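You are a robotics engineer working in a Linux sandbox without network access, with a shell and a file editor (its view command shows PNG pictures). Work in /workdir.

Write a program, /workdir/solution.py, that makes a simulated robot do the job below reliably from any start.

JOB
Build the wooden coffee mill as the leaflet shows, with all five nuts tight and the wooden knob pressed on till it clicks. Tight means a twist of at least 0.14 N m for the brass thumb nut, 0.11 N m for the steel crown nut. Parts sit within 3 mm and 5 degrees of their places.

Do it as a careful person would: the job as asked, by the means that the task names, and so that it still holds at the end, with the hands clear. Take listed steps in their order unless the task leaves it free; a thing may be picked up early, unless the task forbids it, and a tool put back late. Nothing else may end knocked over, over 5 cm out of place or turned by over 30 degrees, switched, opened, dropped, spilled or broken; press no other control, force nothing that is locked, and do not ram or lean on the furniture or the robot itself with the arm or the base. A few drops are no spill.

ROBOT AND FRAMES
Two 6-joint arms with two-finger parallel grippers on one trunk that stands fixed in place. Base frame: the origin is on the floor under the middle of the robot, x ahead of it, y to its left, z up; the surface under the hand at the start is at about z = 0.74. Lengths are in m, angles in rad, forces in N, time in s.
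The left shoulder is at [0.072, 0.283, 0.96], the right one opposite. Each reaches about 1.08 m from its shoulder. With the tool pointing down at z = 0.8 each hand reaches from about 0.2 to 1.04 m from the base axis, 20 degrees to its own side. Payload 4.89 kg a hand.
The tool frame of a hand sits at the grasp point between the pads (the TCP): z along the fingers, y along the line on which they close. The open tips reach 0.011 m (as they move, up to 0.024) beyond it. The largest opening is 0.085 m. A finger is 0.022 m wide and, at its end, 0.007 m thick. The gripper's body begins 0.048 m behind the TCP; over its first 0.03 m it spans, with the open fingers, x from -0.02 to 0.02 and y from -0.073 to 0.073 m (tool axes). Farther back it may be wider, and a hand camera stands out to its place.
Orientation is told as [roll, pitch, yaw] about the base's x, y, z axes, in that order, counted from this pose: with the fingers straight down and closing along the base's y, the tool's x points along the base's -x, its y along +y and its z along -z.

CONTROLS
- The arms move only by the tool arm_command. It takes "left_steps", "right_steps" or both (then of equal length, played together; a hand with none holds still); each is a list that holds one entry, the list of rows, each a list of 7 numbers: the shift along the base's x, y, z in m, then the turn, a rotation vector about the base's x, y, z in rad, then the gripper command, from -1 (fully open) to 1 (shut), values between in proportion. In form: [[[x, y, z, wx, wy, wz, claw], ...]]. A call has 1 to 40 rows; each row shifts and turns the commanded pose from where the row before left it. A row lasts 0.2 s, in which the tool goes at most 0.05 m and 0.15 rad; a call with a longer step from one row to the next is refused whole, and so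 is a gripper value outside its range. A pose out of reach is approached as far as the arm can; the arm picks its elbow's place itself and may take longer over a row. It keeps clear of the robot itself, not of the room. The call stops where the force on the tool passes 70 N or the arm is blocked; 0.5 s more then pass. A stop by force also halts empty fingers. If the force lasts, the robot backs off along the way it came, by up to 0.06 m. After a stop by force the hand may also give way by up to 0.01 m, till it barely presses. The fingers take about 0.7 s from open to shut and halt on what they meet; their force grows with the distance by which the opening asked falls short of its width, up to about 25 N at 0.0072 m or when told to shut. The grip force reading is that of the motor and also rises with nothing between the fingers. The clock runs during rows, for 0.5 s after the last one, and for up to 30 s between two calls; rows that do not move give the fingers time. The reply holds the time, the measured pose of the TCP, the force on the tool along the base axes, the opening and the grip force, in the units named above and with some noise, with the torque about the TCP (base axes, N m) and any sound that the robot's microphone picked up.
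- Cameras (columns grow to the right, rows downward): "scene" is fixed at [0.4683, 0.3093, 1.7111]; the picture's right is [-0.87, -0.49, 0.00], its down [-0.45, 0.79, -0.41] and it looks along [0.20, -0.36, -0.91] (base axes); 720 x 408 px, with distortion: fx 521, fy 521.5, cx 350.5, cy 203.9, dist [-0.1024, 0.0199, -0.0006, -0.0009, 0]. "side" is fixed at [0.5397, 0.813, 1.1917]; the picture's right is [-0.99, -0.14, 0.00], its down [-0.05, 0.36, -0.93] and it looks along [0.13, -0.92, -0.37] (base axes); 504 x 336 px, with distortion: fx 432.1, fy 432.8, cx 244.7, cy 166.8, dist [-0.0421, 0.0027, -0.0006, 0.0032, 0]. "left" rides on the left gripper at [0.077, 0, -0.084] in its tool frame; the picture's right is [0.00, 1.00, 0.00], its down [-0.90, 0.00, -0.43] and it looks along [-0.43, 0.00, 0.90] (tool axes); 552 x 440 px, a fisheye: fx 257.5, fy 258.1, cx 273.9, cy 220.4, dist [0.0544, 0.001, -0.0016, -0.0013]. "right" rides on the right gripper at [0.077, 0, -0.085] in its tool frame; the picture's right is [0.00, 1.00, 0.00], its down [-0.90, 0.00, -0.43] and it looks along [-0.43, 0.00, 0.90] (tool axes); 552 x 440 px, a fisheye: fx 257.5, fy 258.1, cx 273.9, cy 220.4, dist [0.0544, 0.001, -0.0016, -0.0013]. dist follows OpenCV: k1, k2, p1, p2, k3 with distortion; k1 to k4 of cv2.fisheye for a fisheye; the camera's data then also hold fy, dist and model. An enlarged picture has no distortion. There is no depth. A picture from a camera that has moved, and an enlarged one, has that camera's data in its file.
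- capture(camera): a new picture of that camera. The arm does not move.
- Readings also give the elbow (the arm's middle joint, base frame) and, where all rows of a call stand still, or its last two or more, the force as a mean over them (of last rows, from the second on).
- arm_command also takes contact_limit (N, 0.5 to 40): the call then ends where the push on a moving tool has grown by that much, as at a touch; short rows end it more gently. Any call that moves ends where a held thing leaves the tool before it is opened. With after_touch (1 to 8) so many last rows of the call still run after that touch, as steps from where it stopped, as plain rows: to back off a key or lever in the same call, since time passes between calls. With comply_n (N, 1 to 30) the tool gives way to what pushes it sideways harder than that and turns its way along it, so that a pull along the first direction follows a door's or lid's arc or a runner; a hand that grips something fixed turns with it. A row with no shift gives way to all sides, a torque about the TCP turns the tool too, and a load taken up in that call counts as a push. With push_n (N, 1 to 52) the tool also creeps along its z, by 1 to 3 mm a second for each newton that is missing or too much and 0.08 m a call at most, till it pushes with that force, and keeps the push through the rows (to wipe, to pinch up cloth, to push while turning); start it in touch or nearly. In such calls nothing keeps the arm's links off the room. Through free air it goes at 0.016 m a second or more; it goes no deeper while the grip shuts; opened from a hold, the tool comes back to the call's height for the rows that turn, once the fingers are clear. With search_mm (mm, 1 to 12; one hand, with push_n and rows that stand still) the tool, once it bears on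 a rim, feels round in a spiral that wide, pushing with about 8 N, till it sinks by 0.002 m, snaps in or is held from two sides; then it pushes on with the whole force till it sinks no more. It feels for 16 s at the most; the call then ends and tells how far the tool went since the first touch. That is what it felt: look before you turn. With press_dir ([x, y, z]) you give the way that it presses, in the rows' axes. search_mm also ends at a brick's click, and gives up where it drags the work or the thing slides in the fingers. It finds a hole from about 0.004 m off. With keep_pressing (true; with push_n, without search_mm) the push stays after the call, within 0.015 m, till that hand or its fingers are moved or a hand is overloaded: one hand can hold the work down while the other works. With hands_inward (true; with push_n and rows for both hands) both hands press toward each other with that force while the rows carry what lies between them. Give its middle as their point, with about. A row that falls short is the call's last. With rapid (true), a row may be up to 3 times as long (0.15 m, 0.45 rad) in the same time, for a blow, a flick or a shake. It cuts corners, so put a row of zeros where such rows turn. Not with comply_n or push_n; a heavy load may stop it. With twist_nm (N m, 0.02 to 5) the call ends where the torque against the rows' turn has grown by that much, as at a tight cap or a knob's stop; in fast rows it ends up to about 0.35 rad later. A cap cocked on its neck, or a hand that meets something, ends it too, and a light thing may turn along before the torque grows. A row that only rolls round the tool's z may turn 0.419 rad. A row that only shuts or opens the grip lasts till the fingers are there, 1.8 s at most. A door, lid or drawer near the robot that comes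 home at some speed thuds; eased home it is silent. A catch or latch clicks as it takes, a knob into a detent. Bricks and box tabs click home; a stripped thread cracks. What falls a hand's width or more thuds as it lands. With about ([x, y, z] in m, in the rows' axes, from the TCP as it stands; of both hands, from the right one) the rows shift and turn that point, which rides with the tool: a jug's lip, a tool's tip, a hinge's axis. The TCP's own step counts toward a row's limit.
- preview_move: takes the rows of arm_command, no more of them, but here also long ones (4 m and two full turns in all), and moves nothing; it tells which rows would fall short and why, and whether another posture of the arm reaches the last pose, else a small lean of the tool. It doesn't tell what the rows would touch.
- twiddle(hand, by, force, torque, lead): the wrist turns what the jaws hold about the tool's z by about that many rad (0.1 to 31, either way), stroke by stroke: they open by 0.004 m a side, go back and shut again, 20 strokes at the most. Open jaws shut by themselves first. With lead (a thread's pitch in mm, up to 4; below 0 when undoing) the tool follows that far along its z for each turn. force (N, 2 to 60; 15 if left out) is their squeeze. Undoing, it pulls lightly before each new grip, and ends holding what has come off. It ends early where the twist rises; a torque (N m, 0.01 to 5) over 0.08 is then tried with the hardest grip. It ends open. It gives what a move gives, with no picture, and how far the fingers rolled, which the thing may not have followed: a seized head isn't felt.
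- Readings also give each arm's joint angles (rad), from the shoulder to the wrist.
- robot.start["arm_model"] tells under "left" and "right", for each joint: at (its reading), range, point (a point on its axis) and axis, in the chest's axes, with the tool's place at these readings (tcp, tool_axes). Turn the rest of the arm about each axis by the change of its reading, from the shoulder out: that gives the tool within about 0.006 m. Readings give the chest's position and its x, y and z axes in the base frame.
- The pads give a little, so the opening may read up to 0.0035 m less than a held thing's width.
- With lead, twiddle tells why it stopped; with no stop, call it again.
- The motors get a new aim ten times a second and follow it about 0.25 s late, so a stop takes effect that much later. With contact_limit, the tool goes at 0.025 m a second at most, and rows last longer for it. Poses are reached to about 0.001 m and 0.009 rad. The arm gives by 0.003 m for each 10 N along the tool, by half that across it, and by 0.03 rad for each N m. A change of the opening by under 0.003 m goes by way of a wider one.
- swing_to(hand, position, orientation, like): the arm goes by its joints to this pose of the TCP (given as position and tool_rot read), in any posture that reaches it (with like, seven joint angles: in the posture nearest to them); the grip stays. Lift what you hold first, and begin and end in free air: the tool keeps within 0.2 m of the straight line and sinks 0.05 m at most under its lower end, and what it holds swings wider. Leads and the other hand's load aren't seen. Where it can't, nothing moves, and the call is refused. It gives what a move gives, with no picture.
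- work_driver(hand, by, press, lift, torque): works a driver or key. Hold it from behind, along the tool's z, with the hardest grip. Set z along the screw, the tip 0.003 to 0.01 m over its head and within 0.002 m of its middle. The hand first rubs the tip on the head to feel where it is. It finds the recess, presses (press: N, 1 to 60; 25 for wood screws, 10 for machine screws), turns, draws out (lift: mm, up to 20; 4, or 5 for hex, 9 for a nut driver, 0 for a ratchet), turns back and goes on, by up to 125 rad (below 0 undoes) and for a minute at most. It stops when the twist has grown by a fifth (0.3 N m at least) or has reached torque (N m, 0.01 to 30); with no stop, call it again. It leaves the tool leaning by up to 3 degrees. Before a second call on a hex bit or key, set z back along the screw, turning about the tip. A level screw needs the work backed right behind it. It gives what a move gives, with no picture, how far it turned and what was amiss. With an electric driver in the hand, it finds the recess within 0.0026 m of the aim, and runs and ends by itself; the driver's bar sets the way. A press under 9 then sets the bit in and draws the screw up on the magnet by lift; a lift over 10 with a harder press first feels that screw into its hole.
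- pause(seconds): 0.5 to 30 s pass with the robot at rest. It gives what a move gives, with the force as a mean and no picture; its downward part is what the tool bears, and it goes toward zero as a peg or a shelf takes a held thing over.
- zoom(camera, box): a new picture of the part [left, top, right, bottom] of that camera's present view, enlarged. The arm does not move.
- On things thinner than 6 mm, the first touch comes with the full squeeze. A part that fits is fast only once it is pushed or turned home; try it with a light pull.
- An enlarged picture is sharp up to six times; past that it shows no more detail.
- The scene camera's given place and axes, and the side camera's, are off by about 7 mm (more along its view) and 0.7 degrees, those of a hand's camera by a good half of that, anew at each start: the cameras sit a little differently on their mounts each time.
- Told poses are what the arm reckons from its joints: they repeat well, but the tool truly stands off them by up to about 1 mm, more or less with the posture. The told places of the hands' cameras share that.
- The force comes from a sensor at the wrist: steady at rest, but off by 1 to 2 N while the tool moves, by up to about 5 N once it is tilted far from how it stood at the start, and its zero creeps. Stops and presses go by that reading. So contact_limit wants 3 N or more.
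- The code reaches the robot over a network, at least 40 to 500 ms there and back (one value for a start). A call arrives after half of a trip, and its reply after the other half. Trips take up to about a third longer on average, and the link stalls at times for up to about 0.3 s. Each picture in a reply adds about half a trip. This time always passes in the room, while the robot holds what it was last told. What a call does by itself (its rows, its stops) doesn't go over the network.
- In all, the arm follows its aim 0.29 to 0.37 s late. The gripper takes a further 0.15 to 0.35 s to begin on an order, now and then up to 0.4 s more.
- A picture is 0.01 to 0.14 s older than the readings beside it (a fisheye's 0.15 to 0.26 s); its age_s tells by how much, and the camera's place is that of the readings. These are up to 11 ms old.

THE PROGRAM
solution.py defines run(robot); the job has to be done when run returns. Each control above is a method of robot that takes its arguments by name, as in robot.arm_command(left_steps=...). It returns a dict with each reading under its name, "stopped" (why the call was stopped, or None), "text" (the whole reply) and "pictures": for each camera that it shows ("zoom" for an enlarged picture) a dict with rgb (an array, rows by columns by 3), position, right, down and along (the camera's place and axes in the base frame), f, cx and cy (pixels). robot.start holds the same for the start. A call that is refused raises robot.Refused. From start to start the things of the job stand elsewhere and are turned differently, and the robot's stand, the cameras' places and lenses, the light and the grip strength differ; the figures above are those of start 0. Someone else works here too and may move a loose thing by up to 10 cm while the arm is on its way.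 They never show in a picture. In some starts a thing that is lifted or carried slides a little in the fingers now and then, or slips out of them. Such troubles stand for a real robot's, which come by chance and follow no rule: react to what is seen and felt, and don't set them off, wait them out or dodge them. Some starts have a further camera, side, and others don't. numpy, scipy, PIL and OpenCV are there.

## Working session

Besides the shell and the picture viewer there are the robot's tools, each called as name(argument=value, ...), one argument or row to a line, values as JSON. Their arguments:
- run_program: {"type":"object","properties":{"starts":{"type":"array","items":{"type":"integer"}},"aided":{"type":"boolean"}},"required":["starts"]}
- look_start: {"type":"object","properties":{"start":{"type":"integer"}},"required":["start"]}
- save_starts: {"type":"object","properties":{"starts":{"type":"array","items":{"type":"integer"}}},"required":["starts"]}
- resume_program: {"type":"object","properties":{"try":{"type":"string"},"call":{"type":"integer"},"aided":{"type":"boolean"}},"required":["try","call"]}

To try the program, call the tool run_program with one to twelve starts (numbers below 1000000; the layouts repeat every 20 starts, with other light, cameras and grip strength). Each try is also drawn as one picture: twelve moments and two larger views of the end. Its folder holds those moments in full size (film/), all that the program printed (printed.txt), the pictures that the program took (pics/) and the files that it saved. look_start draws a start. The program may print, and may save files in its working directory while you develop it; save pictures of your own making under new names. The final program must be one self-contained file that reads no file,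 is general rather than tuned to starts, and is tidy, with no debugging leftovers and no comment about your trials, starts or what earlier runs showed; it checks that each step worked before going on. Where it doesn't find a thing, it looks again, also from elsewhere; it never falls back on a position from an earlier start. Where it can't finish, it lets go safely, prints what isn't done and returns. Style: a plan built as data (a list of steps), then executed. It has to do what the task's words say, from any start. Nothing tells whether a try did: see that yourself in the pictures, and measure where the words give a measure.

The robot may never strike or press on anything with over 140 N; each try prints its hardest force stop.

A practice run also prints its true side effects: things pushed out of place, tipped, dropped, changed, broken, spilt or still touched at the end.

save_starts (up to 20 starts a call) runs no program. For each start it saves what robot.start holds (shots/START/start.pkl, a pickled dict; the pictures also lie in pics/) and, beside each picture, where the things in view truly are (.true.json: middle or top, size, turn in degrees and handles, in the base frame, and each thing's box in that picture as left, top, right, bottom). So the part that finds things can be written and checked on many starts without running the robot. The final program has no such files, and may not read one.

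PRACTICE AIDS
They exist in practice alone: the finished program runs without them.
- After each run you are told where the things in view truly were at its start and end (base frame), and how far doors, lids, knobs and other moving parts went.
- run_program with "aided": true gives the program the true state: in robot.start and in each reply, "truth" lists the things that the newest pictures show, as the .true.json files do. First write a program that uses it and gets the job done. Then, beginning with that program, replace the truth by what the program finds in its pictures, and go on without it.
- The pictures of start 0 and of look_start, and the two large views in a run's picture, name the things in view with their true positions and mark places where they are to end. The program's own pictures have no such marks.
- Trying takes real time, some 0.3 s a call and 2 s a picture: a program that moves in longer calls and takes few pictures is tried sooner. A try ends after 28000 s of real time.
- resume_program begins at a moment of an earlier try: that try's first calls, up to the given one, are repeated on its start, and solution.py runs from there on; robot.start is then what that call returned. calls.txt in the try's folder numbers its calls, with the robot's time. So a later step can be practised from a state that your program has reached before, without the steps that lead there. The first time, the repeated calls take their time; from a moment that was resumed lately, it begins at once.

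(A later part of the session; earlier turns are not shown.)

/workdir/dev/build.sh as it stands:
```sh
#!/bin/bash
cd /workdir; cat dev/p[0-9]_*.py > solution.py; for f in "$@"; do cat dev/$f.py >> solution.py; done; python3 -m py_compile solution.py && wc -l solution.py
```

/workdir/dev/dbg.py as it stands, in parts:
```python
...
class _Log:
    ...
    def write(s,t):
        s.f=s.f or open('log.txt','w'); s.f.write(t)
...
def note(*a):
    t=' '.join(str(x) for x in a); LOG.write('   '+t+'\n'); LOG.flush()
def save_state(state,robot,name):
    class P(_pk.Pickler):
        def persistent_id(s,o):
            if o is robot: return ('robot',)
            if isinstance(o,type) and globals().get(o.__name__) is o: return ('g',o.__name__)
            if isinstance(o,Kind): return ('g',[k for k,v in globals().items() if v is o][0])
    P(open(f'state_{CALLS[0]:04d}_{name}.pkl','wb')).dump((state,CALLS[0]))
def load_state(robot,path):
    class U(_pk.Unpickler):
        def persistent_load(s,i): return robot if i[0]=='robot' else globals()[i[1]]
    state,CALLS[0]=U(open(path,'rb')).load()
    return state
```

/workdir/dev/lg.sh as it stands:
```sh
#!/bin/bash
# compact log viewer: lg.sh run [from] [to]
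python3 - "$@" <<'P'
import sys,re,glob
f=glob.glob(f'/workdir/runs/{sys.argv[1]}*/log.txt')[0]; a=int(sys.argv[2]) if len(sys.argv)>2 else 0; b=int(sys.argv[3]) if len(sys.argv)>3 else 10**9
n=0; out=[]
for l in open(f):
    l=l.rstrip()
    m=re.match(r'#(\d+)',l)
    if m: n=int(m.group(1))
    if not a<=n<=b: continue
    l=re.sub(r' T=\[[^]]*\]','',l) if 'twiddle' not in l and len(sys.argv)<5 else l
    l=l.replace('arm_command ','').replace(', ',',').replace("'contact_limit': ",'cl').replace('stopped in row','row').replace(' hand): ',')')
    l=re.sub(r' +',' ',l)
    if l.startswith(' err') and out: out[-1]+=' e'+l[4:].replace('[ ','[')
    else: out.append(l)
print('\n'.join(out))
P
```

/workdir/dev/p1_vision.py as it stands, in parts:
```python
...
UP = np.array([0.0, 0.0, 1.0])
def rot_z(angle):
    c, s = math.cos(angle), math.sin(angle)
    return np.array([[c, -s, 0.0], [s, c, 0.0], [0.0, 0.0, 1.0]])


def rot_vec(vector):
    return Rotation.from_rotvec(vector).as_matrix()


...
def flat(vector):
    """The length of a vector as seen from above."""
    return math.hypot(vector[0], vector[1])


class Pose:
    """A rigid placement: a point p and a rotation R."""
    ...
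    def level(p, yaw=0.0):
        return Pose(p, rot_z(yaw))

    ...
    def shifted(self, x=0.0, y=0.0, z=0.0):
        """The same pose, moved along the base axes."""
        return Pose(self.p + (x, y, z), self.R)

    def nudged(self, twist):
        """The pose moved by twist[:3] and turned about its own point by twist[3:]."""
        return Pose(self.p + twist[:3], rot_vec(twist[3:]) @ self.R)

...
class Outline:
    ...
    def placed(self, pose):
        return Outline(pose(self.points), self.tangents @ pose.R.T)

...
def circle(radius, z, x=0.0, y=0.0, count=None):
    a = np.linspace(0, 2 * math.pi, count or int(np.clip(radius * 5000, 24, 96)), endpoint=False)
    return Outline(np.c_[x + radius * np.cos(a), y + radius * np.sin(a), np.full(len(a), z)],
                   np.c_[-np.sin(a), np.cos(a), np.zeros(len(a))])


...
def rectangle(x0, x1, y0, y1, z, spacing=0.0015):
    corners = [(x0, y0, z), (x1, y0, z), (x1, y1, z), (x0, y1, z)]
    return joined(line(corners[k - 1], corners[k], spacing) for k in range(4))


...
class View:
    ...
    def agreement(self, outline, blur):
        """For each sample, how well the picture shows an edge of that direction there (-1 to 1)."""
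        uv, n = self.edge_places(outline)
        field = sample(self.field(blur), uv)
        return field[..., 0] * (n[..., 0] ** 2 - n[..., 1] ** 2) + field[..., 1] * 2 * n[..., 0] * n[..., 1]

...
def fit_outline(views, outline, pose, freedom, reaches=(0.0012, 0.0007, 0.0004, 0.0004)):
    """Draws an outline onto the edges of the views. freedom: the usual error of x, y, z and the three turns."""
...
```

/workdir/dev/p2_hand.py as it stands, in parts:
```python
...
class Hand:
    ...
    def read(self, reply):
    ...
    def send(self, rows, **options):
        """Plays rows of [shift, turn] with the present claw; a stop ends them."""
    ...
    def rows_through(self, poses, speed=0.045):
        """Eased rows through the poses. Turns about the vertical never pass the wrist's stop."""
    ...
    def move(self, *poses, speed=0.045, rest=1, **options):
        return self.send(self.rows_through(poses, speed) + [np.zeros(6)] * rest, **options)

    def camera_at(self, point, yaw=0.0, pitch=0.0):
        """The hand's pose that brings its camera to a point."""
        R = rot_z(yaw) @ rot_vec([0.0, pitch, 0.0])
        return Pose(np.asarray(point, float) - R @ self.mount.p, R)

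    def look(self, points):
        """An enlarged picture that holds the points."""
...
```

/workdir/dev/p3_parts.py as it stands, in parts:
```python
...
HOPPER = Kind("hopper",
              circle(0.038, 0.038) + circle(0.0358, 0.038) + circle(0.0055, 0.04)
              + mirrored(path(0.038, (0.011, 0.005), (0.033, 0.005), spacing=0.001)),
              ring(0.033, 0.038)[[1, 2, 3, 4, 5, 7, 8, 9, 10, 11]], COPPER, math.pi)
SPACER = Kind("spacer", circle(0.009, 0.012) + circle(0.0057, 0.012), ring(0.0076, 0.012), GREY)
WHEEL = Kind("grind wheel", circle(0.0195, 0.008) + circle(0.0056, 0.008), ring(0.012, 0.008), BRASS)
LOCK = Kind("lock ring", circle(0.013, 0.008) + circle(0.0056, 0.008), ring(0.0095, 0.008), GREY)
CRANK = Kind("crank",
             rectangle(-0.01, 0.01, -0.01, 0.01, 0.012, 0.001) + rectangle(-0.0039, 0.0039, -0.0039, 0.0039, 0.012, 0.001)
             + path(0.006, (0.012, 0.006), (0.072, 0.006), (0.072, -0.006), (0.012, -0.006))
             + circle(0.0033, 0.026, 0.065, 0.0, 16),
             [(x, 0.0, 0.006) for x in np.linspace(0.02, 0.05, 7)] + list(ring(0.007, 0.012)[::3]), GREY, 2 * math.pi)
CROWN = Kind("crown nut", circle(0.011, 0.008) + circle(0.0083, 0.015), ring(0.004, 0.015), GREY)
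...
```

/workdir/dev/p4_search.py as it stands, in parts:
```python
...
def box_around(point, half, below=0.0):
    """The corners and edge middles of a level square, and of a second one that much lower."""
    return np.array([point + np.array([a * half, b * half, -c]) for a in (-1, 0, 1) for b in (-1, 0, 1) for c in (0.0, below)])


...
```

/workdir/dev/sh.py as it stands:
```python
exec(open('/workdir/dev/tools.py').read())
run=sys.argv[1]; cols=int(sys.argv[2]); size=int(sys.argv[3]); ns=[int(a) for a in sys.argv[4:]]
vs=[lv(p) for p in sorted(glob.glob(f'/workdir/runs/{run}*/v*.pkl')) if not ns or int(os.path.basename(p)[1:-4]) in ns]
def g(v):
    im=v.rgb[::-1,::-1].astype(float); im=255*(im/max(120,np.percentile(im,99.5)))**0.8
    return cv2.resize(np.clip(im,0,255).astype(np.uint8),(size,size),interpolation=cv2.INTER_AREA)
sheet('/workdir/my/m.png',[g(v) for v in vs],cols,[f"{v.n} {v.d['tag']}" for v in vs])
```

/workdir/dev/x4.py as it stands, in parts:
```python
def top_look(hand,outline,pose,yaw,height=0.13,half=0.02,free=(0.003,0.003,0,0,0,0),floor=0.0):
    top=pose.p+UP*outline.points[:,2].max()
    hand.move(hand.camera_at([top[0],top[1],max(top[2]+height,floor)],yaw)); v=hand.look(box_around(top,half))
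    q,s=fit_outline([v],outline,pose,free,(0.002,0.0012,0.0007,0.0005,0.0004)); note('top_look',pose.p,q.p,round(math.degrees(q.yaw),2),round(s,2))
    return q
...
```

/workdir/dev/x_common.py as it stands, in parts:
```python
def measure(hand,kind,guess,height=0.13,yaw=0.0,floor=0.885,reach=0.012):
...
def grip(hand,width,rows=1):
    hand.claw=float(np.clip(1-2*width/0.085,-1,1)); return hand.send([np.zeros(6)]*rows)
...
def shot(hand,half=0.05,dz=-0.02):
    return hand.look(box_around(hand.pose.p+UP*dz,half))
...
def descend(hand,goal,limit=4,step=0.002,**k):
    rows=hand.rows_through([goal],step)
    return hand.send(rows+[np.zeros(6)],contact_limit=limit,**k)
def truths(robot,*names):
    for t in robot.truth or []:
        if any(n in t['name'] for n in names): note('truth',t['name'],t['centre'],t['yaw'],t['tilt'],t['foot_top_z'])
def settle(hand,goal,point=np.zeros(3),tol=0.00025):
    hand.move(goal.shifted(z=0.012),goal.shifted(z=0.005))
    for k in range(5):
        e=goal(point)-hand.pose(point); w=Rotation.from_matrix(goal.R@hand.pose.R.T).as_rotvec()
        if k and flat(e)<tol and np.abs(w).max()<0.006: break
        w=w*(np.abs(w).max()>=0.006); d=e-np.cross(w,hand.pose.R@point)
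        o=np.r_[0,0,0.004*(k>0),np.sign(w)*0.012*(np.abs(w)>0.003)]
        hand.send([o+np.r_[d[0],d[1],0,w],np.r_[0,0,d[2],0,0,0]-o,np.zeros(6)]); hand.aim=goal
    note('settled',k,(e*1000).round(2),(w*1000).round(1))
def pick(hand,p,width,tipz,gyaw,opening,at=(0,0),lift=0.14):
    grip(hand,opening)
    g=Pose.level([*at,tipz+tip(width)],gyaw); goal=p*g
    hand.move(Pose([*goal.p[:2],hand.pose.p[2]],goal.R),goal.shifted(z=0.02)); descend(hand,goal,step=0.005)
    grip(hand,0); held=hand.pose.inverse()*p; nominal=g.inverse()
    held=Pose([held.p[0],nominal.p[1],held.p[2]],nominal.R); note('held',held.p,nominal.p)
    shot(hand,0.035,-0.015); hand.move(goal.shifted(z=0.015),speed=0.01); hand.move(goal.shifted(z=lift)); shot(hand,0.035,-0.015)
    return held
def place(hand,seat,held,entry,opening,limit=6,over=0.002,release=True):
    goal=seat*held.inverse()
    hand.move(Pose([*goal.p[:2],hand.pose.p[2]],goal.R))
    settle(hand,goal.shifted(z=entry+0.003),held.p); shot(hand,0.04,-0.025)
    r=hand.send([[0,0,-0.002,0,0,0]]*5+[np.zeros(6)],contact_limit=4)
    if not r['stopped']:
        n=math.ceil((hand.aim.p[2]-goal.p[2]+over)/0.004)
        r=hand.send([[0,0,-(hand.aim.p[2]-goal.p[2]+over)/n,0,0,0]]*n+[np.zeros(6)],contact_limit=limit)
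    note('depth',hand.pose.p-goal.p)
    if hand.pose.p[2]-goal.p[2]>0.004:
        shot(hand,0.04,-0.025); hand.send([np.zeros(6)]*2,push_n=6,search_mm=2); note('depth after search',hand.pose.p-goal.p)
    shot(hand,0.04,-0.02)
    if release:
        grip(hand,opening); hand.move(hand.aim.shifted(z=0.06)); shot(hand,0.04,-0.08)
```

```bash
cd /workdir && python3 - <<'E'
s=open('dev/p2_hand.py').read()
s=s.replace('''        return self.send(self.rows_through(poses, speed) + [np.zeros(6)] * rest, **options)
''','''        reply = self.send(self.rows_through(poses, speed) + [np.zeros(6)] * rest, **options)
        error = np.r_[self.pose.p - self.aim.p, Rotation.from_matrix(self.pose.R @ self.aim.R.T).as_rotvec()]
        self.aim = self.aim.nudged(error * (np.abs(error) > np.repeat((0.0011, 0.008), 3)))
        return reply
''')
open('dev/p2_hand.py','w').write(s)
s=open('dev/x_common.py').read()
a=s.index('def settle'); b=s.index('def pick')
s=s[:a]+'''def settle(hand,goal,point=np.zeros(3),tol=0.0004):
    hand.move(goal.shifted(z=0.012),goal)
    out=[]
    for k in range(7):
        e=(goal(point)-hand.pose(point))*(1,1,0); out.append(round(flat(e)*1000,2))
        if flat(e)<tol: break
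        aim=hand.aim.shifted(*(e*0.5))
        hand.move(aim.shifted(0.003*math.cos(2.4*k),0.003*math.sin(2.4*k)),aim)
    note('settled',out,hand.reply[hand.side+'_tool_rot'])
'''+s[b:]
s=s.replace("r=hand.send([[0,0,-0.002,0,0,0]]*5+[np.zeros(6)],contact_limit=4)\n    if not r['stopped']:","if True:")
s=s.replace("/0.004)\n","/0.002)\n")
s=s.replace("if hand.pose.p[2]-goal.p[2]>0.004:","if hand.pose.p[2]-goal.p[2]>0.004 and search_:").replace("release=True):","release=True,search_=True):")
s+='''def top_look(hand,outline,pose,yaw,height=0.13,half=0.02,free=(0.003,0.003,0,0,0,0),floor=0.0,reach=0.004):
    top=pose.p+UP*outline.points[:,2].max()
    hand.move(hand.camera_at([top[0],top[1],max(top[2]+height,floor)],yaw)); v=hand.look(box_around(top,half))
    g=np.arange(-reach,reach+1e-9,0.0005)
    pose=max((pose.shifted(a,b) for a in g for b in g),key=lambda q:v.agreement(outline.placed(q),2.0).mean())
    q,s=fit_outline([v],outline,pose,free,(0.0007,0.0005,0.0004)); note('top_look',pose.p,q.p,round(math.degrees(q.yaw),2),round(s,2))
    return q
'''
open('dev/x_common.py','w').write(s)
E
cat > dev/x6.py <<'E'
def side_look(hand,q,yaw,z=0.15):
    d=rot_z(yaw)@[-0.15,0,0]
    hand.move(hand.camera_at(q.p+d+UP*0.29,yaw)); hand.look(box_around(q.p+UP*z,0.04))
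def run(robot):
    robot=Spy(robot)
    S=load_state(robot,'/workdir/runs/014_start0/state_0233_burr.pkl'); L,R=S['L'],S['R']
    frame=Pose.level([0.714,0.008,0.74],math.radians(94))
    TAG[0]='spindle'
    R.move(R.aim.shifted(z=0.1),Pose.level([0.45,-0.45,1.05]))
    sp=Pose.level([0.9,0.106,0.751],math.radians(89))
    L.move(Pose.level([0.75,0.2,1.0],1.55))
    sp=top_look(L,circle(0.003,0.108),sp,sp.yaw,height=0.14,half=0.02)
    held=pick(L,sp,0.007,0.0875,0,0.02,lift=0.05); truths(robot,'spindle')
    L.move(Pose.level([0.84,0.14,0.99],sp.yaw))
    q=top_look(L,circle(0.024,0.102),Pose(frame.p),frame.yaw,height=0.235,half=0.035)
    place(L,Pose.level(q.p+UP*0.079,frame.yaw),held,0.023,0.02,over=0.006,search_=False); truths(robot,'spindle','burr')
    t=top_look(L,circle(0.003,0.187),Pose(q.p),frame.yaw,height=0.13,half=0.02)
    side_look(L,q,frame.yaw)
    L.move(Pose.level([0.45,0.45,1.05]))
    S['frame']=frame
    save_state(S,robot,TAG[0])
    TAG[0]='hopper'
    R.move(Pose.level([0.75,-0.2,1.0]))
    p=measure(R,HOPPER,Pose.level([0.859,-0.211,0.74],math.radians(66)),yaw=math.radians(66+180),floor=0.9)
    held=pick(R,p,0.02,0.030,0,0.032,lift=0.17)
    R.move(Pose.level([0.75,-0.15,1.0],p.yaw))
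    q=top_look(R,circle(0.024,0.102),Pose(frame.p),frame.yaw,height=0.235,half=0.035)
    t=top_look(R,circle(0.003,0.187),Pose(q.p),frame.yaw,height=0.15,half=0.02)
    place(R,Pose.level(t.p+UP*0.094,frame.yaw),held,0.094,0.03,over=0.006,search_=False); truths(robot,'spindle','burr','hopper')
    R.move(R.aim.shifted(z=0.03))
    t=top_look(R,circle(0.003,0.187),Pose(q.p),frame.yaw,height=0.13,half=0.045)
    side_look(R,q,frame.yaw)
    save_state(S,robot,TAG[0])
E
dev/build.sh dbg x_common x6
```

```text
680 solution.py
```

resume_program(
  try="014_start0",
  call=233,
  aided=true,
)

```text
start 0: the program ran to its end; ended at 505 s after 59 calls; force stops 0; side effects: none; picture: runs/016_start0/film.png
truly, at the start (base frame, m): mill frame middle [0.719, 0.01, 0.794], turned 91.0 degrees; grounds drawer middle [0.573, 0.11, 0.761], turned -150.0 degrees; mill wall panel middle [0.833, 0.175, 0.781], turned -91.0 degrees; mill wall panel middle [0.869, 0.174, 0.781], turned -91.0 degrees; mill wall panel middle [0.905, 0.174, 0.781], turned -91.0 degrees; mill front rail middle [0.797, 0.176, 0.759], turned -91.0 degrees; mill top plate middle [0.858, 0.005, 0.745], turned -90.0 degrees; steel ring burr middle [0.737, -0.299, 0.752], turned 25.0 degrees; burr spindle middle [0.9, 0.106, 0.806], turned -91.0 degrees; copper bean hopper middle [0.859, -0.211, 0.76], turned 66.0 degrees; steel spacer middle [0.592, -0.219, 0.746], turned 93.0 degrees; notched grind wheel middle [0.767, -0.104, 0.744], turned -13.0 degrees; black lock ring middle [0.565, -0.088, 0.744], turned -153.0 degrees; mill crank arm middle [0.496, -0.171, 0.753], turned 32.0 degrees; brass thumb nut middle [0.647, -0.241, 0.746], turned 93.0 degrees; brass thumb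 nut middle [0.85, -0.101, 0.746], turned 143.0 degrees
truly, at the end (base frame, m): mill frame middle [0.714, 0.008, 0.794], turned 94.0 degrees; grounds drawer middle [0.728, 0.008, 0.775], turned 94.0 degrees; mill wall panel middle [0.711, 0.052, 0.789], turned 4.0 degrees; mill wall panel middle [0.67, 0.005, 0.789], turned -86.0 degrees; mill wall panel middle [0.717, -0.037, 0.789], turned 4.0 degrees; mill front rail middle [0.759, 0.011, 0.811], turned 94.0 degrees; mill top plate middle [0.713, 0.007, 0.829], turned -86.0 degrees; steel ring burr middle [0.713, 0.007, 0.83], turned 25.0 degrees; burr spindle middle [0.712, 0.008, 0.871], turned -87.0 degrees; copper bean hopper middle [0.712, 0.008, 0.854], turned 94.0 degrees; steel spacer middle [0.592, -0.219, 0.746], turned 93.0 degrees; notched grind wheel middle [0.767, -0.104, 0.744], turned -13.0 degrees; black lock ring middle [0.565, -0.088, 0.744], turned -153.0 degrees; mill crank arm middle [0.496, -0.171, 0.753], turned 32.0 degrees; brass thumb nut middle [0.647, -0.241, 0.746], turned 93.0 degrees; brass thumb nut middle [0.85, -0.101, 0.746], turned 143.0 degrees
```

```bash
cd /workdir && dev/lg.sh 016 | cut -c1-220; python3 dev/sh.py 016 6 230
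```

```text
#234 spindle t=408.9 (4.1s) right p=[0.4483,-0.449,1.0469] r=[-0.002,0.009,0.005] F=[0.3,-0.3,-0.1] w=0.058 g=0.0 e [-1.7 1. -3.1 -2. 9. 5. ]
#235 spindle t=412.6 (2.9s) left p=[0.7492,0.1999,0.9991] r=[-0.002,0.004,1.55] F=[0.2,0.7,0.4] w=0.014 g=0.0 e [-0.8 -0.1 -0.9 -4. -1.9 0. ]
#236 spindle t=414.5 (1.7s) left p=[0.9024,0.1802,0.9193] r=[-0.002,0.004,1.548] F=[-0.3,0.7,0.4] w=0.014 g=0.0 e [-0.5 -0.2 -0.5 -4. -1.9 -5.3]
 top_look [0.901 0.104 0.751] [0.901 0.1042 0.751 ] 89.0 0.61
#238 spindle t=416.5 (2.0s) left p=[0.9023,0.1802,0.9194] r=[-0.003,0.004,1.548] F=[-0.5,0.59,0.3] w=0.02 g=0.1 e [-0.6 -0.2 -0.4 -4.1 -2.9 -5.3]
#239 spindle t=418.5 (2.4s) left p=[0.8998,0.1045,0.8823] r=[-0.002,0.004,1.548] F=[0.4,0.5,0.6] w=0.02 g=0.0 e [-1.2 0.3 -0.4 -4. -1.9 -5.3]
#240 spindle t=420.7 (2.2s) left {cl4} p=[0.9008,0.1043,0.8626] r=[-0.003,0.004,1.548] F=[0.0,0.7,0.3] w=0.02 g=0.1 e [-0.2 0.1 -0.1 -4.1 -2.9 -5.3]
#241 spindle t=422.1 (1.7s) left p=[0.9009,0.1043,0.8627] r=[-0.003,0.004,1.548] F=[-0.01,0.72,0.41] w=0.0067 g=24.5 e [-0.1 0.1 -0. -4.1 -2.9 -5.3]
 held [ 0.0003 0. -0.1117] [ 0. 0. -0.1117]
#243 spindle t=424.0 (3.0s) left p=[0.9008,0.1043,0.8771] r=[-0.002,0.004,1.548] F=[-0.4,0.7,-0.4] w=0.0067 g=25.1 e [-0.2 0.1 -0.6 -4. -1.9 -5.3]
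#244 spindle t=425.4 (2.3s) left p=[0.9011,0.105,0.9123] r=[-0.003,0.004,1.548] F=[0.1,0.0,-0.7] w=0.0067 g=24.8 e [0.1 0.8 -0.4 -4.1 -2.9 -5.3]
 truth burr spindle [0.901,0.107,0.855] -91.0 1 [0.801,0.91]
#246 spindle t=427.5 (3.2s) left p=[0.8403,0.1401,0.9896] r=[-0.002,0.004,1.548] F=[-0.2,0.7,-0.5] w=0.0067 g=24.8 e [0.3 0.1 -0.4 -4. -1.9 -5.3]
#247 spindle t=429.5 (3.0s) left p=[0.7102,0.0825,0.9975] r=[0.0,-0.002,1.639] F=[-0.3,0.3,-0.6] w=0.0067 g=24.7 e [-0.3 0.1 -0.3 2. 0.1 -1.6]
 top_look [0.7125 0.007 0.74 ] [0.7126 0.0069 0.74 ] 0.0 0.8
#249 spindle t=431.4 (2.5s) left p=[0.7125,0.0063,0.9969] r=[-0.004,0.0,1.639] F=[0.0,0.6,-0.1] w=0.0067 g=25.3 e [-0.1 -0.3 -0.6 0.3 -4. -1.6]
#250 spindle t=433.0 (2.5s) left p=[0.7124,0.0065,0.9565] r=[-0.004,0.0,1.639] F=[-0.1,1.0,0.1] w=0.0067 g=24.3 e [-0.2 -0.1 -0.2 0.3 -4. -1.6]
 settled [0.2] [-0.004,0.0,1.639]
#252 spindle t=437.7 (8.2s) left {cl6} p=[0.7125,0.006,0.9276] r=[-0.004,0.0,1.639] F=[-0.2,0.3,0.8] w=0.0067 g=24.4 STOP row 18 (left)touch e [0. 0. 0. 0. 0. 0.]
 depth [-0.0001 -0.0006 -0.0031]
#254 spindle t=439.4 (3.0s) left p=[0.7125,0.006,0.9276] r=[-0.004,0.0,1.639] F=[-0.04,0.43,0.85] w=0.02 g=0.0 e [0. 0. 0. 0. 0. 0.]
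#255 spindle t=441.0 (1.5s) left p=[0.7126,0.0061,0.9877] r=[-0.004,0.0,1.639] F=[-0.1,0.7,-0.2] w=0.02 g=0.1 e [0.1 0.1 0.1 0. -0. -0. ]
 truth steel ring burr [0.713,0.007,0.83] 25.0 0 [0.818,0.842]
 truth burr spindle [0.713,0.008,0.871] -86.0 0 [0.816,0.925]
#257 spindle t=442.9 (1.4s) left p=[0.7085,0.0813,0.9772] r=[-0.004,0.002,1.639] F=[-0.1,0.4,0.3] w=0.02 g=0.1 e [-0.6 0.1 -0.6 -1.7 -4.1 -1.6]
 top_look [0.7136 0.0069 0.74 ] [0.7136 0.0068 0.74 ] 0.0 0.51
#259 spindle t=445.2 (2.4s) left p=[0.7192,-0.0683,0.9508] r=[-0.004,0.0,1.639] F=[0.0,0.4,0.8] w=0.02 g=0.1 e [-0.3 0.1 0. 0.3 -4. -1.6]
#261 spindle t=449.5 (3.8s) left p=[0.4497,0.45,1.0499] r=[0.0,-0.003,0.002] F=[0.3,0.6,0.6] w=0.02 g=0.1 e [-0.3 0. -0.1 0. -3. 2. ]
#262 hopper t=452.7 (3.2s) right p=[0.7502,-0.1984,0.9999] r=[0.002,0.002,0.005] F=[-0.1,-0.7,-0.3] w=0.058 g=0.1 e [0.2 1.6 -0.1 2. 2. 5. ]
#263 hopper t=456.9 (3.8s) right p=[0.8253,-0.2827,0.8949] r=[-0.005,0.0,-1.981] F=[0.2,-0.3,-0.3] w=0.058 g=0.1 e [0.8 -0.1 -0.2 2. 4.6 8.7]
 measure hopper score 0.9 sup 0.56 [ 0.859 -0.2104 0.74 ] 65.66
#265 hopper t=458.8 (1.2s) right p=[0.8253,-0.2827,0.8951] r=[-0.005,0.0,-1.981] F=[0.23,-0.26,-0.18] w=0.032 g=0.0 e [0.8 -0.1 0. 2. 4.6 0. ]
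#266 hopper t=465.2 (5.2s) right p=[0.8596,-0.2111,0.8144] r=[-0.004,-0.002,1.14] F=[-0.2,0.1,-0.3] w=0.032 g=0.0 e [0.6 -0.7 0.3 0.2 -4.5 -6. ]
#267 hopper t=467.4 (1.9s) right {cl4} p=[0.8596,-0.2109,0.7944] r=[-0.006,-0.002,1.14] F=[0.8,-0.2,0.7] w=0.032 g=0.0 e [0.6 -0.5 0.3 -0.7 -6.3 -6. ]
#268 hopper t=468.8 (1.7s) right p=[0.8596,-0.2109,0.7945] r=[-0.004,-0.002,1.14] F=[0.78,-0.45,0.34] w=0.02 g=24.7 e [0.6 -0.5 0.4 0.2 -4.5 -6. ]
 held [ 0.0001 0. -0.0545] [ 0. 0. -0.0541]
#270 hopper t=470.7 (2.6s) right p=[0.8595,-0.2111,0.8097] r=[-0.006,-0.002,1.14] F=[0.2,-0.3,-1.1] w=0.02 g=25.1 e [0.5 -0.7 0.6 -0.7 -6.3 -6. ]
#271 hopper t=472.7 (3.0s) right p=[0.8598,-0.2112,0.9641] r=[-0.004,0.0,1.14] F=[0.4,0.0,-1.8] w=0.02 g=25.0 e [0.8 -0.8 -0. -1.7 -3.6 -6. ]
#273 hopper t=474.8 (2.7s) right p=[0.7508,-0.1511,1.0007] r=[-0.004,-0.002,1.14] F=[0.8,-0.4,-1.6] w=0.02 g=24.4 e [0.8 -1.1 0.7 0.2 -4.5 -6. ]
#274 hopper t=477.2 (3.9s) right p=[0.7116,0.0879,0.9881] r=[-0.003,-0.004,1.639] F=[-0.2,-0.7,-1.5] w=0.02 g=25.4 e [0.7 0.5 0. 4.2 -2.7 -1.6]
 top_look [0.7125 0.0085 0.74 ] [0.7126 0.0087 0.74 ] 0.0 1.0
#276 hopper t=478.8 (2.0s) right p=[0.71,0.0884,0.9881] r=[-0.004,-0.002,1.637] F=[0.7,-0.4,-1.4] w=0.02 g=25.2 e [0.5 0.2 0. 2.3 -3.9 -3.6]
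 top_look [0.7111 0.0087 0.74 ] [0.711 0.0086 0.74 ] 0.0 0.59
#278 hopper t=480.7 (2.7s) right p=[0.7122,0.0091,0.9884] r=[-0.004,-0.002,1.637] F=[0.1,0.1,-1.8] w=0.02 g=24.7 e [1.2 0.6 0.3 2.3 -3.9 -3.6]
#279 hopper t=482.1 (2.0s) right p=[0.7101,0.0093,0.9859] r=[-0.004,-0.002,1.637] F=[0.5,-0.1,-1.4] w=0.02 g=24.9 e [-0.9 0.8 0.4 2.3 -3.9 -3.6]
#280 hopper t=483.5 (2.1s) right p=[0.7109,0.0083,0.9858] r=[-0.004,-0.002,1.637] F=[0.1,-0.7,-1.7] w=0.02 g=24.2 e [-0.5 0.3 0.3 2.3 -3.9 -3.6]
 settled [1.16,0.12] [-0.004,-0.002,1.637]
#282 hopper t=492.6 (19.2s) right {cl6} p=[0.7112,0.0083,0.906] r=[-0.004,-0.002,1.637] F=[0.2,-0.7,-1.1] w=0.02 g=24.6
#283 hopper t=495.6 (11.1s) right {cl6} p=[0.7116,0.0084,0.8885] r=[-0.005,-0.004,1.639] F=[1.0,-0.8,0.0] w=0.02 g=24.8 STOP row 11 (right)touch e [0. 0. 0. 0. 0. 0.]
 depth [ 0.0006 -0.0001 0. ]
#285 hopper t=497.2 (4.1s) right p=[0.7102,0.0087,0.8887] r=[-0.005,-0.004,1.639] F=[1.07,-0.6,-0.02] w=0.0305 g=0.0 e [-1.4 0.3 0.2 0. 0. 0. ]
#286 hopper t=498.8 (1.4s) right p=[0.7104,0.0087,0.9489] r=[-0.002,0.0,1.637] F=[0.5,-0.3,-0.7] w=0.0305 g=0.0 e [-1.2 0.3 0.4 -4.2 2.7 -2. ]
 truth steel ring burr [0.713,0.007,0.83] 25.0 0 [0.818,0.842]
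 truth burr spindle [0.712,0.008,0.871] -87.0 0 [0.816,0.925]
 truth copper bean hopper [0.712,0.008,0.854] 94.0 0 [0.834,0.874]
#288 hopper t=500.6 (1.5s) right p=[0.7105,0.0088,0.9792] r=[-0.002,0.0,1.639] F=[0.3,-0.1,-0.9] w=0.0305 g=0.0 e [0.1 0.4 0.7 -4.2 2.7 0. ]
#289 hopper t=502.2 (1.5s) right p=[0.7096,0.0884,0.9691] r=[0.0,0.003,1.637] F=[0.7,-0.7,0.2] w=0.0305 g=0.2 e [0.1 0.2 1. -3. -0.2 -3.6]
 top_look [0.7111 0.0077 0.74 ] [0.7111 0.0078 0.74 ] 0.0 0.49
#291 hopper t=504.6 (1.9s) right p=[0.7202,-0.0618,0.9419] r=[0.0,0.002,1.637] F=[-0.3,0.0,0.0] w=0.0305 g=0.1 e [0.2 -0.3 0.8 -2. -0.1 -3.6]
```

View /workdir/my/m.png

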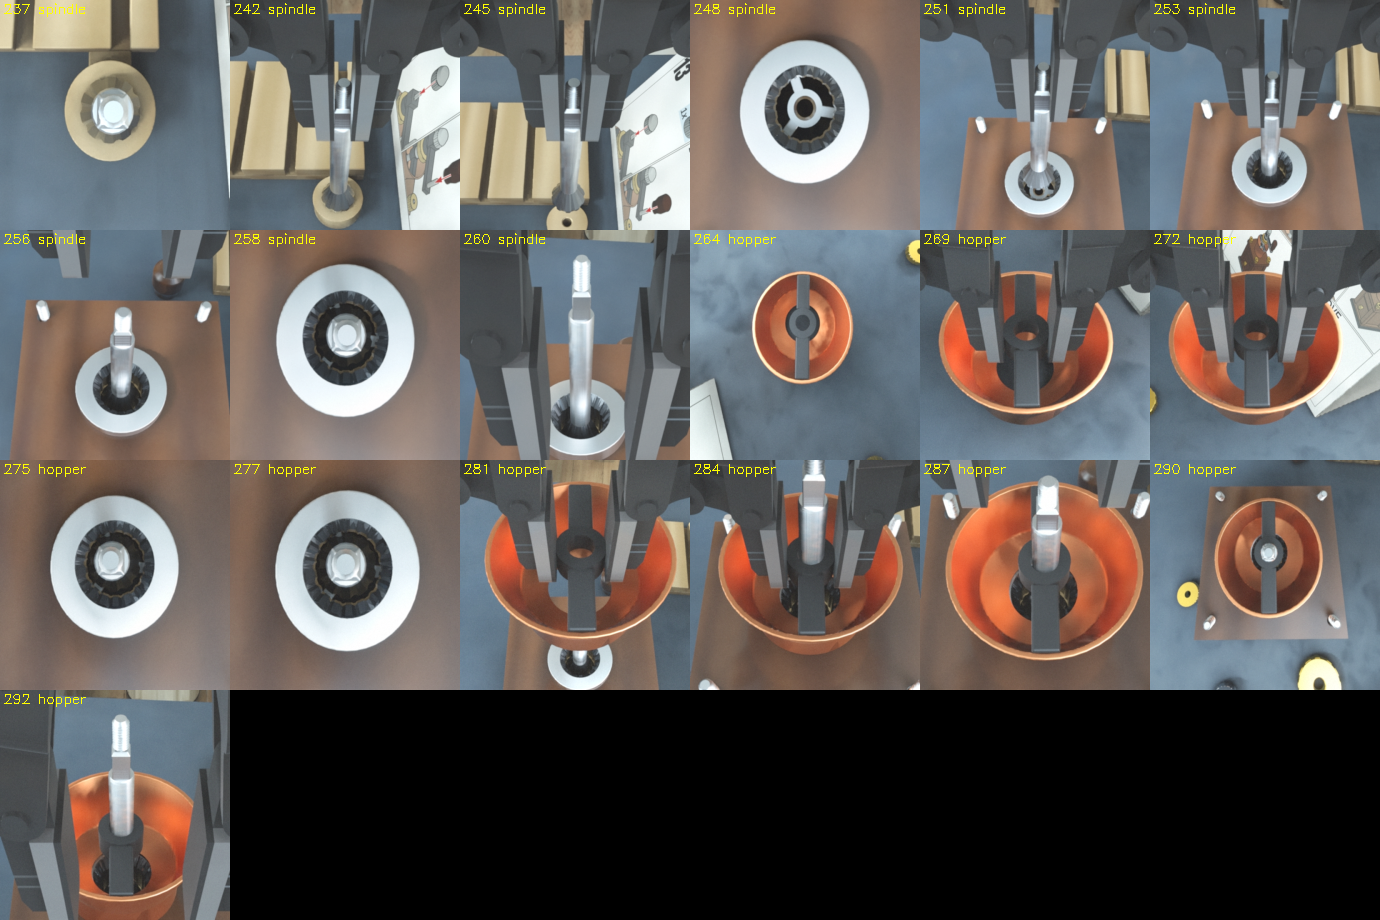

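```bash
cd /workdir && cat > dev/x7.py <<'E'
def side_look(hand,q,yaw,z=0.15):
    d=rot_z(yaw)@[-0.15,0,0]
    hand.move(hand.camera_at(q.p+d+UP*0.32,yaw)); hand.look(box_around(q.p+UP*z,0.04))
def run(robot):
    robot=Spy(robot)
    S=load_state(robot,'/workdir/runs/016_start0/state_0292_hopper.pkl'); L,R=S['L'],S['R']
    frame=S['frame']; q=Pose([0.7115,0.0083,0.74])
    R.move(R.aim.shifted(z=0.05))
    for K,xy,w,tipz,z in ((SPACER,(0.592,-0.219),0.018,0.002,0.134),(WHEEL,(0.767,-0.104),0.04,0.0015,0.146),(LOCK,(0.565,-0.088),0.026,0.0015,0.154)):
        TAG[0]=K.name
        R.move(Pose.level([xy[0],xy[1]-0.05,0.99],-1.57))
        p=measure(R,K,Pose([*xy,0.74]),yaw=-1.57)
        held=pick(R,p*Pose.level([0,0,0],-1.57),w,tipz,0,w+0.012,lift=0.22)
        t=top_look(R,circle(0.003,0.184),q,-1.57,height=0.14,half=0.02)
        place(R,Pose.level(t.p+UP*z,-1.57),held,0.185-z,w+0.008,over=0.003,search_=False); truths(robot,K.name.split()[-1],'spindle')
        R.move(R.aim.shifted(z=0.02))
        save_state(S,robot,K.name.split()[-1])
    TAG[0]='crank'
    p=Pose.level([0.496,-0.171,0.74],math.radians(32))*Pose([-0.031,0,0])
    R.move(Pose.level([0.5,-0.2,0.99],0.5))
    p=measure(R,CRANK,p,yaw=0.5)
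    held=pick(R,p,0.02,0.002,0,0.032,lift=0.22)
    sq=rectangle(-0.0035,0.0035,-0.0035,0.0035,0.174,0.0006)
    t=top_look(R,circle(0.003,0.184)+sq,Pose.level(q.p,frame.yaw),frame.yaw,height=0.14,half=0.015,free=(0.003,0.003,0,0,0,0.1))
    place(R,Pose.level(t.p+UP*0.162,t.yaw),held,0.185-0.162,0.028,over=0.003,search_=False); truths(robot,'crank','spindle')
    R.move(R.aim.shifted(z=0.02)); side_look(R,q,frame.yaw-1.57,0.17)
    save_state(S,robot,TAG[0])
    TAG[0]='crown'
    R.move(Pose.level([0.679,-0.17,1.0],-1.57))
    p=measure(R,CROWN,Pose([0.679,-0.121,0.74]),yaw=-1.57)
    held=pick(R,p*Pose.level([0,0,0],-1.57),0.022,0.0015,0,0.034,lift=0.22)
    t=top_look(R,circle(0.003,0.184),q,-1.57,height=0.14,half=0.02)
    place(R,Pose.level(t.p+UP*0.176,-1.57),held,0.185-0.176,0.03,over=0.002,search_=False,release=False)
    save_state(S,robot,TAG[0])
    for k in range(1):
        R.read(robot.twiddle(hand='right',by=31,force=15,torque=0.16,lead=1.0)); R.aim=R.pose; shot(R,0.04,-0.015); truths(robot,'crank','spindle','crown')
        note(R.reply['text'][:300])
    save_state(S,robot,TAG[0])
E
dev/build.sh dbg x_common x7
```

```text
685 solution.py
```

resume_program(
  try="016_start0",
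  call=292,
  aided=true,
)

```text
start 0: the program ran to its end; ended at 741 s after 117 calls; force stops 0; side effects: none; picture: runs/017_start0/film.png
truly, at the start (base frame, m): mill frame middle [0.719, 0.01, 0.794], turned 91.0 degrees; grounds drawer middle [0.573, 0.11, 0.761], turned -150.0 degrees; mill wall panel middle [0.833, 0.175, 0.781], turned -91.0 degrees; mill wall panel middle [0.869, 0.174, 0.781], turned -91.0 degrees; mill wall panel middle [0.905, 0.174, 0.781], turned -91.0 degrees; mill front rail middle [0.797, 0.176, 0.759], turned -91.0 degrees; mill top plate middle [0.858, 0.005, 0.745], turned -90.0 degrees; steel ring burr middle [0.737, -0.299, 0.752], turned 25.0 degrees; burr spindle middle [0.9, 0.106, 0.806], turned -91.0 degrees; copper bean hopper middle [0.859, -0.211, 0.76], turned 66.0 degrees; steel spacer middle [0.592, -0.219, 0.746], turned 93.0 degrees; notched grind wheel middle [0.767, -0.104, 0.744], turned -13.0 degrees; black lock ring middle [0.565, -0.088, 0.744], turned -153.0 degrees; mill crank arm middle [0.496, -0.171, 0.753], turned 32.0 degrees; brass thumb nut middle [0.647, -0.241, 0.746], turned 93.0 degrees; brass thumb nut middle [0.85, -0.101, 0.746], turned 143.0 degrees
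truly, at the end (base frame, m): mill frame middle [0.714, 0.008, 0.794], turned 94.0 degrees; grounds drawer middle [0.728, 0.008, 0.775], turned 94.0 degrees; mill wall panel middle [0.711, 0.052, 0.789], turned 4.0 degrees; mill wall panel middle [0.67, 0.005, 0.789], turned -86.0 degrees; mill top plate middle [0.713, 0.007, 0.829], turned -86.0 degrees; steel ring burr middle [0.713, 0.008, 0.83], turned 25.0 degrees; burr spindle middle [0.713, 0.008, 0.871], turned 102.0 degrees; copper bean hopper middle [0.713, 0.009, 0.854], turned 94.0 degrees; steel spacer middle [0.713, 0.009, 0.88], turned 91.0 degrees; notched grind wheel middle [0.714, 0.009, 0.89], turned -16.0 degrees; black lock ring middle [0.714, 0.008, 0.898], turned -164.0 degrees; mill crank arm middle [0.72, -0.023, 0.912], turned -78.0 degrees; brass thumb nut middle [0.647, -0.241, 0.746], turned 93.0 degrees; brass thumb nut middle [0.85, -0.101, 0.746], turned 143.0 degrees; brass thumb nut middle [0.732, -0.222, 0.746], turned 116.0 degrees; brass thumb nut middle [0.627, -0.038, 0.746], turned 4.0 degrees
```

```bash
cd /workdir && dev/lg.sh 017 | grep -E "STOP|^ |twiddle|reach|g=2.*cl" | cut -c1-330; python3 dev/sh.py 017 8 175
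```

```text
 measure spacer score 0.91 sup 0.64 [ 0.5919 -0.2182 0.74 ] 0.0
 held [ 0.001 0. -0.0257] [ 0. 0. -0.0262]
 top_look [0.7135 0.0083 0.74 ] [0.7134 0.0083 0.74 ] 0.0 0.58
 settled [1.16,0.17] [0.002,0.004,-1.573]
#311 spacer t=539.9 (20.0s) right {cl6} p=[0.7126,0.0095,0.8997] r=[0.002,0.004,-1.573] F=[0.2,-0.3,1.1] w=0.018 g=25.5 STOP row 30 (right)touch e [0. 0. 0. 0. 0. 0.]
 depth [-0.0008 0.0002 0. ]
 truth burr spindle [0.713,0.008,0.871] -86.0 0 [0.816,0.925]
 truth steel spacer [0.713,0.007,0.88] 93.0 0 [0.874,0.886]
 measure grind wheel score 0.89 sup 0.61 [ 0.7674 -0.1027 0.74 ] 0.0
 held [ 0.0006 0. -0.0247] [ 0. 0. -0.024]
 top_look [0.7125 0.0083 0.74 ] [0.7124 0.0084 0.74 ] 0.0 0.77
 settled [0.77,0.77,0.82,0.43,0.58,0.3] [0.0,0.0,-1.572]
#338 grind wheel t=579.4 (15.5s) right {cl6} p=[0.7122,0.009,0.9107] r=[0.0,0.0,-1.572] F=[0.1,0.0,0.1] w=0.0387 g=24.2 STOP row 24 (right)touch e [0. 0. 0. 0. 0. 0.]
 depth [-0.0002 0. 0. ]
 truth burr spindle [0.713,0.008,0.871] -86.0 0 [0.816,0.925]
 truth notched grind wheel [0.713,0.007,0.89] -13.0 0 [0.886,0.894]
 measure lock ring score 0.81 sup 0.72 [ 0.5653 -0.0871 0.74 ] 0.0
 held [ 0.0002 0. -0.0256] [ 0. 0. -0.0253]
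 top_look [0.714 0.0083 0.74 ] [0.7138 0.0083 0.74 ] 0.0 0.49
 settled [0.26] [0.0,0.0,-1.572]
 depth [0.0001 0. 0.0001]
 truth steel ring burr [0.713,0.007,0.83] 25.0 0 [0.818,0.842]
 truth burr spindle [0.713,0.008,0.871] -87.0 0 [0.816,0.925]
 truth black lock ring [0.714,0.008,0.898] -158.0 0 [0.894,0.902]
 measure crank score 0.74 sup 0.44 [ 0.4701 -0.1876 0.74 ] 31.48
 held [-0.0002 0. -0.0263] [ 0. 0. -0.0261]
 top_look [0.7125 0.0098 0.74 ] [0.7126 0.0099 0.74 ] 93.47 0.55
 settled [0.27] [0.002,0.0,1.634]
#382 crank t=646.1 (14.2s) right {cl6} p=[0.7129,0.0102,0.9294] r=[0.004,0.0,1.634] F=[0.0,-0.6,0.6] w=0.02 g=24.8 STOP row 16 (right)touch e [0. 0. 0. 0. 0. 0.]
 depth [0.0003 0.0001 0.0011]
 truth burr spindle [0.713,0.008,0.871] -86.0 1 [0.816,0.926]
 truth mill crank arm [0.711,0.041,0.912] 94.0 10 [0.892,0.932]
 measure crown nut score 0.79 sup 0.47 [ 0.6783 -0.1224 0.74 ] 0.0
 held [ 0.0002 0. -0.0253] [ 0. 0. -0.0256]
 top_look [0.7135 0.0098 0.74 ] [0.7134 0.01 0.74 ] 0.0 0.92
 settled [0.31] [-0.001,-0.002,-1.571]
#406 crown t=680.5 (7.3s) right {cl6} p=[0.7138,0.0099,0.9463] r=[-0.001,-0.002,-1.571] F=[0.2,-0.6,0.5] w=0.0232 g=25.0 STOP row 7 (right)touch e [0. 0. 0. 0. 0. 0.]
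 depth [ 0.0004 -0.0003 0.005 ]
#408 crown t=740.7 (159.1s) twiddle right {'by': 31,'force': 15,'torque': 0.16,'lead': 1.0} p=[0.7139,0.0102,0.946] r=[0.002,-0.011,-2.272] F=[0.22,-0.57,-0.25] T=[0.1,0.07,0.0] w=0.0355 g=0.1 fingers rolled: 16.406 | strokes: 6
 truth burr spindle [0.713,0.008,0.871] 102.0 0 [0.816,0.925]
 truth mill crank arm [0.72,-0.023,0.912] -78.0 8 [0.893,0.931]
 time: 740.7
```

View /workdir/my/m.png

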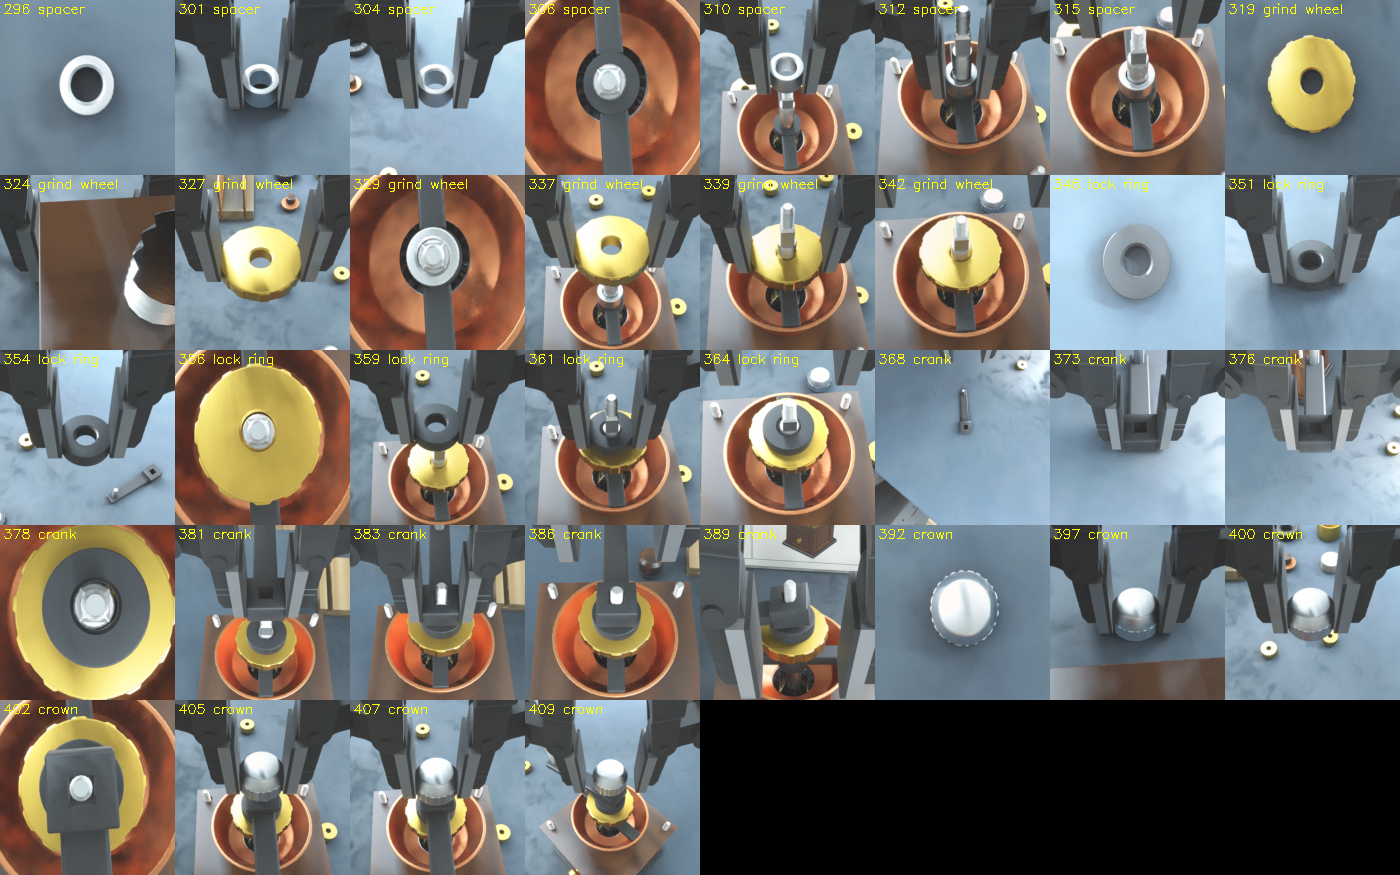

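```bash
cd /workdir && cat > dev/x8.py <<'E'
def leaned(p,yaw,lean): return Pose(p,rot_z(yaw)@rot_vec([0,-lean,0]))
def pan_of(hand):
    return -hand.sign*hand.reply[hand.side+'_joint angles'][0]
def roll(hand,angle):
    n=math.ceil(abs(angle)/0.41); ax=hand.aim.R[:,2]
    return [np.r_[0,0,0,ax*angle/n]]*n
def send_roll(hand,angle,**k):
    y=hand.yaw; r=hand.send(roll(hand,angle)+[np.zeros(6)],**k)
    q=r[hand.side+'_joint angles']; hand.yaw=pan_of(hand)+hand.sign*q[6]; note('rolled',round(hand.yaw-y,2)); return r
def run(robot):
    robot=Spy(robot)
    S=load_state(robot,'/workdir/runs/017_start0/state_0407_crown.pkl'); L,R=S['L'],S['R']
    frame=S['frame']; q=Pose.level([0.7135,0.009,0.74],math.radians(93.5))
    TAG[0]='hold'
    grip(R,0.032); R.move(R.aim.shifted(z=-0.001))
    grip(L,0.022)
    g=leaned(q([0.055,0,0.163]),q.yaw+math.pi,0.96); g=g*Pose([0,0,tip(0.02)])
    L.move(Pose.level([0.65,0.35,1.02],g.yaw),g*Pose([0,0,0.06])); L.look(box_around(q.p+UP*0.18,0.03,0.02))
    descend(L,g,step=0.005); L.look(box_around(q.p+UP*0.18,0.03,0.02))
    grip(L,0.016)
    save_state(S,robot,TAG[0])
    TAG[0]='spin'
    for k in range(10):
        send_roll(R,pan_of(R)+2.9-R.yaw)
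        grip(R,0.0195)
        r=send_roll(R,-5.8,twist_nm=0.06)
        note('L',r['left_contact_force'])
        grip(R,0.031); truths(robot,'crank','crown')
        if k%2==0 or r['stopped']: L.look(box_around(q.p+UP*0.18,0.02,0.02))
        if r['stopped']: break
        R.move(R.aim.shifted(z=-0.0009))
    save_state(S,robot,TAG[0])
    R.read(robot.twiddle(hand='right',by=6,force=15,torque=0.16,lead=1.0)); R.aim=R.pose; L.look(box_around(q.p+UP*0.18,0.02,0.02)); truths(robot,'crank','spindle','crown')
    save_state(S,robot,'tight')
E
dev/build.sh dbg x_common x8
```

```text
681 solution.py
```

resume_program(
  try="017_start0",
  call=407,
  aided=true,
)

```text
start 0: the program ran to its end; ended at 806 s after 48 calls; force stops 0; side effects: bm crank is still touched; picture: runs/018_start0/film.png
truly, at the start (base frame, m): mill frame middle [0.719, 0.01, 0.794], turned 91.0 degrees; grounds drawer middle [0.573, 0.11, 0.761], turned -150.0 degrees; mill wall panel middle [0.833, 0.175, 0.781], turned -91.0 degrees; mill wall panel middle [0.869, 0.174, 0.781], turned -91.0 degrees; mill wall panel middle [0.905, 0.174, 0.781], turned -91.0 degrees; mill front rail middle [0.797, 0.176, 0.759], turned -91.0 degrees; mill top plate middle [0.858, 0.005, 0.745], turned -90.0 degrees; steel ring burr middle [0.737, -0.299, 0.752], turned 25.0 degrees; burr spindle middle [0.9, 0.106, 0.806], turned -91.0 degrees; copper bean hopper middle [0.859, -0.211, 0.76], turned 66.0 degrees; steel spacer middle [0.592, -0.219, 0.746], turned 93.0 degrees; notched grind wheel middle [0.767, -0.104, 0.744], turned -13.0 degrees; black lock ring middle [0.565, -0.088, 0.744], turned -153.0 degrees; mill crank arm middle [0.496, -0.171, 0.753], turned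 32.0 degrees; brass thumb nut middle [0.647, -0.241, 0.746], turned 93.0 degrees; brass thumb nut middle [0.85, -0.101, 0.746], turned 143.0 degrees
truly, at the end (base frame, m): mill frame middle [0.714, 0.008, 0.794], turned 94.0 degrees; mill wall panel middle [0.711, 0.052, 0.789], turned 4.0 degrees; mill wall panel middle [0.67, 0.005, 0.789], turned -86.0 degrees; mill top plate middle [0.713, 0.007, 0.829], turned -86.0 degrees; steel ring burr middle [0.713, 0.008, 0.83], turned 25.0 degrees; burr spindle middle [0.713, 0.009, 0.871], turned -99.0 degrees; copper bean hopper middle [0.712, 0.008, 0.854], turned 94.0 degrees; steel spacer middle [0.712, 0.009, 0.88], turned 92.0 degrees; notched grind wheel middle [0.712, 0.009, 0.89], turned -14.0 degrees; black lock ring middle [0.712, 0.009, 0.898], turned -160.0 degrees; mill crank arm middle [0.712, 0.041, 0.914], turned 91.0 degrees; brass thumb nut middle [0.647, -0.241, 0.746], turned 93.0 degrees; brass thumb nut middle [0.85, -0.101, 0.746], turned 143.0 degrees; brass thumb nut middle [0.732, -0.222, 0.746], turned 116.0 degrees; brass thumb nut middle [0.627, -0.038, 0.746], turned 4.0 degrees; steel crown nut middle [0.712, 0.011, 0.923], turned 0.0 degrees
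```

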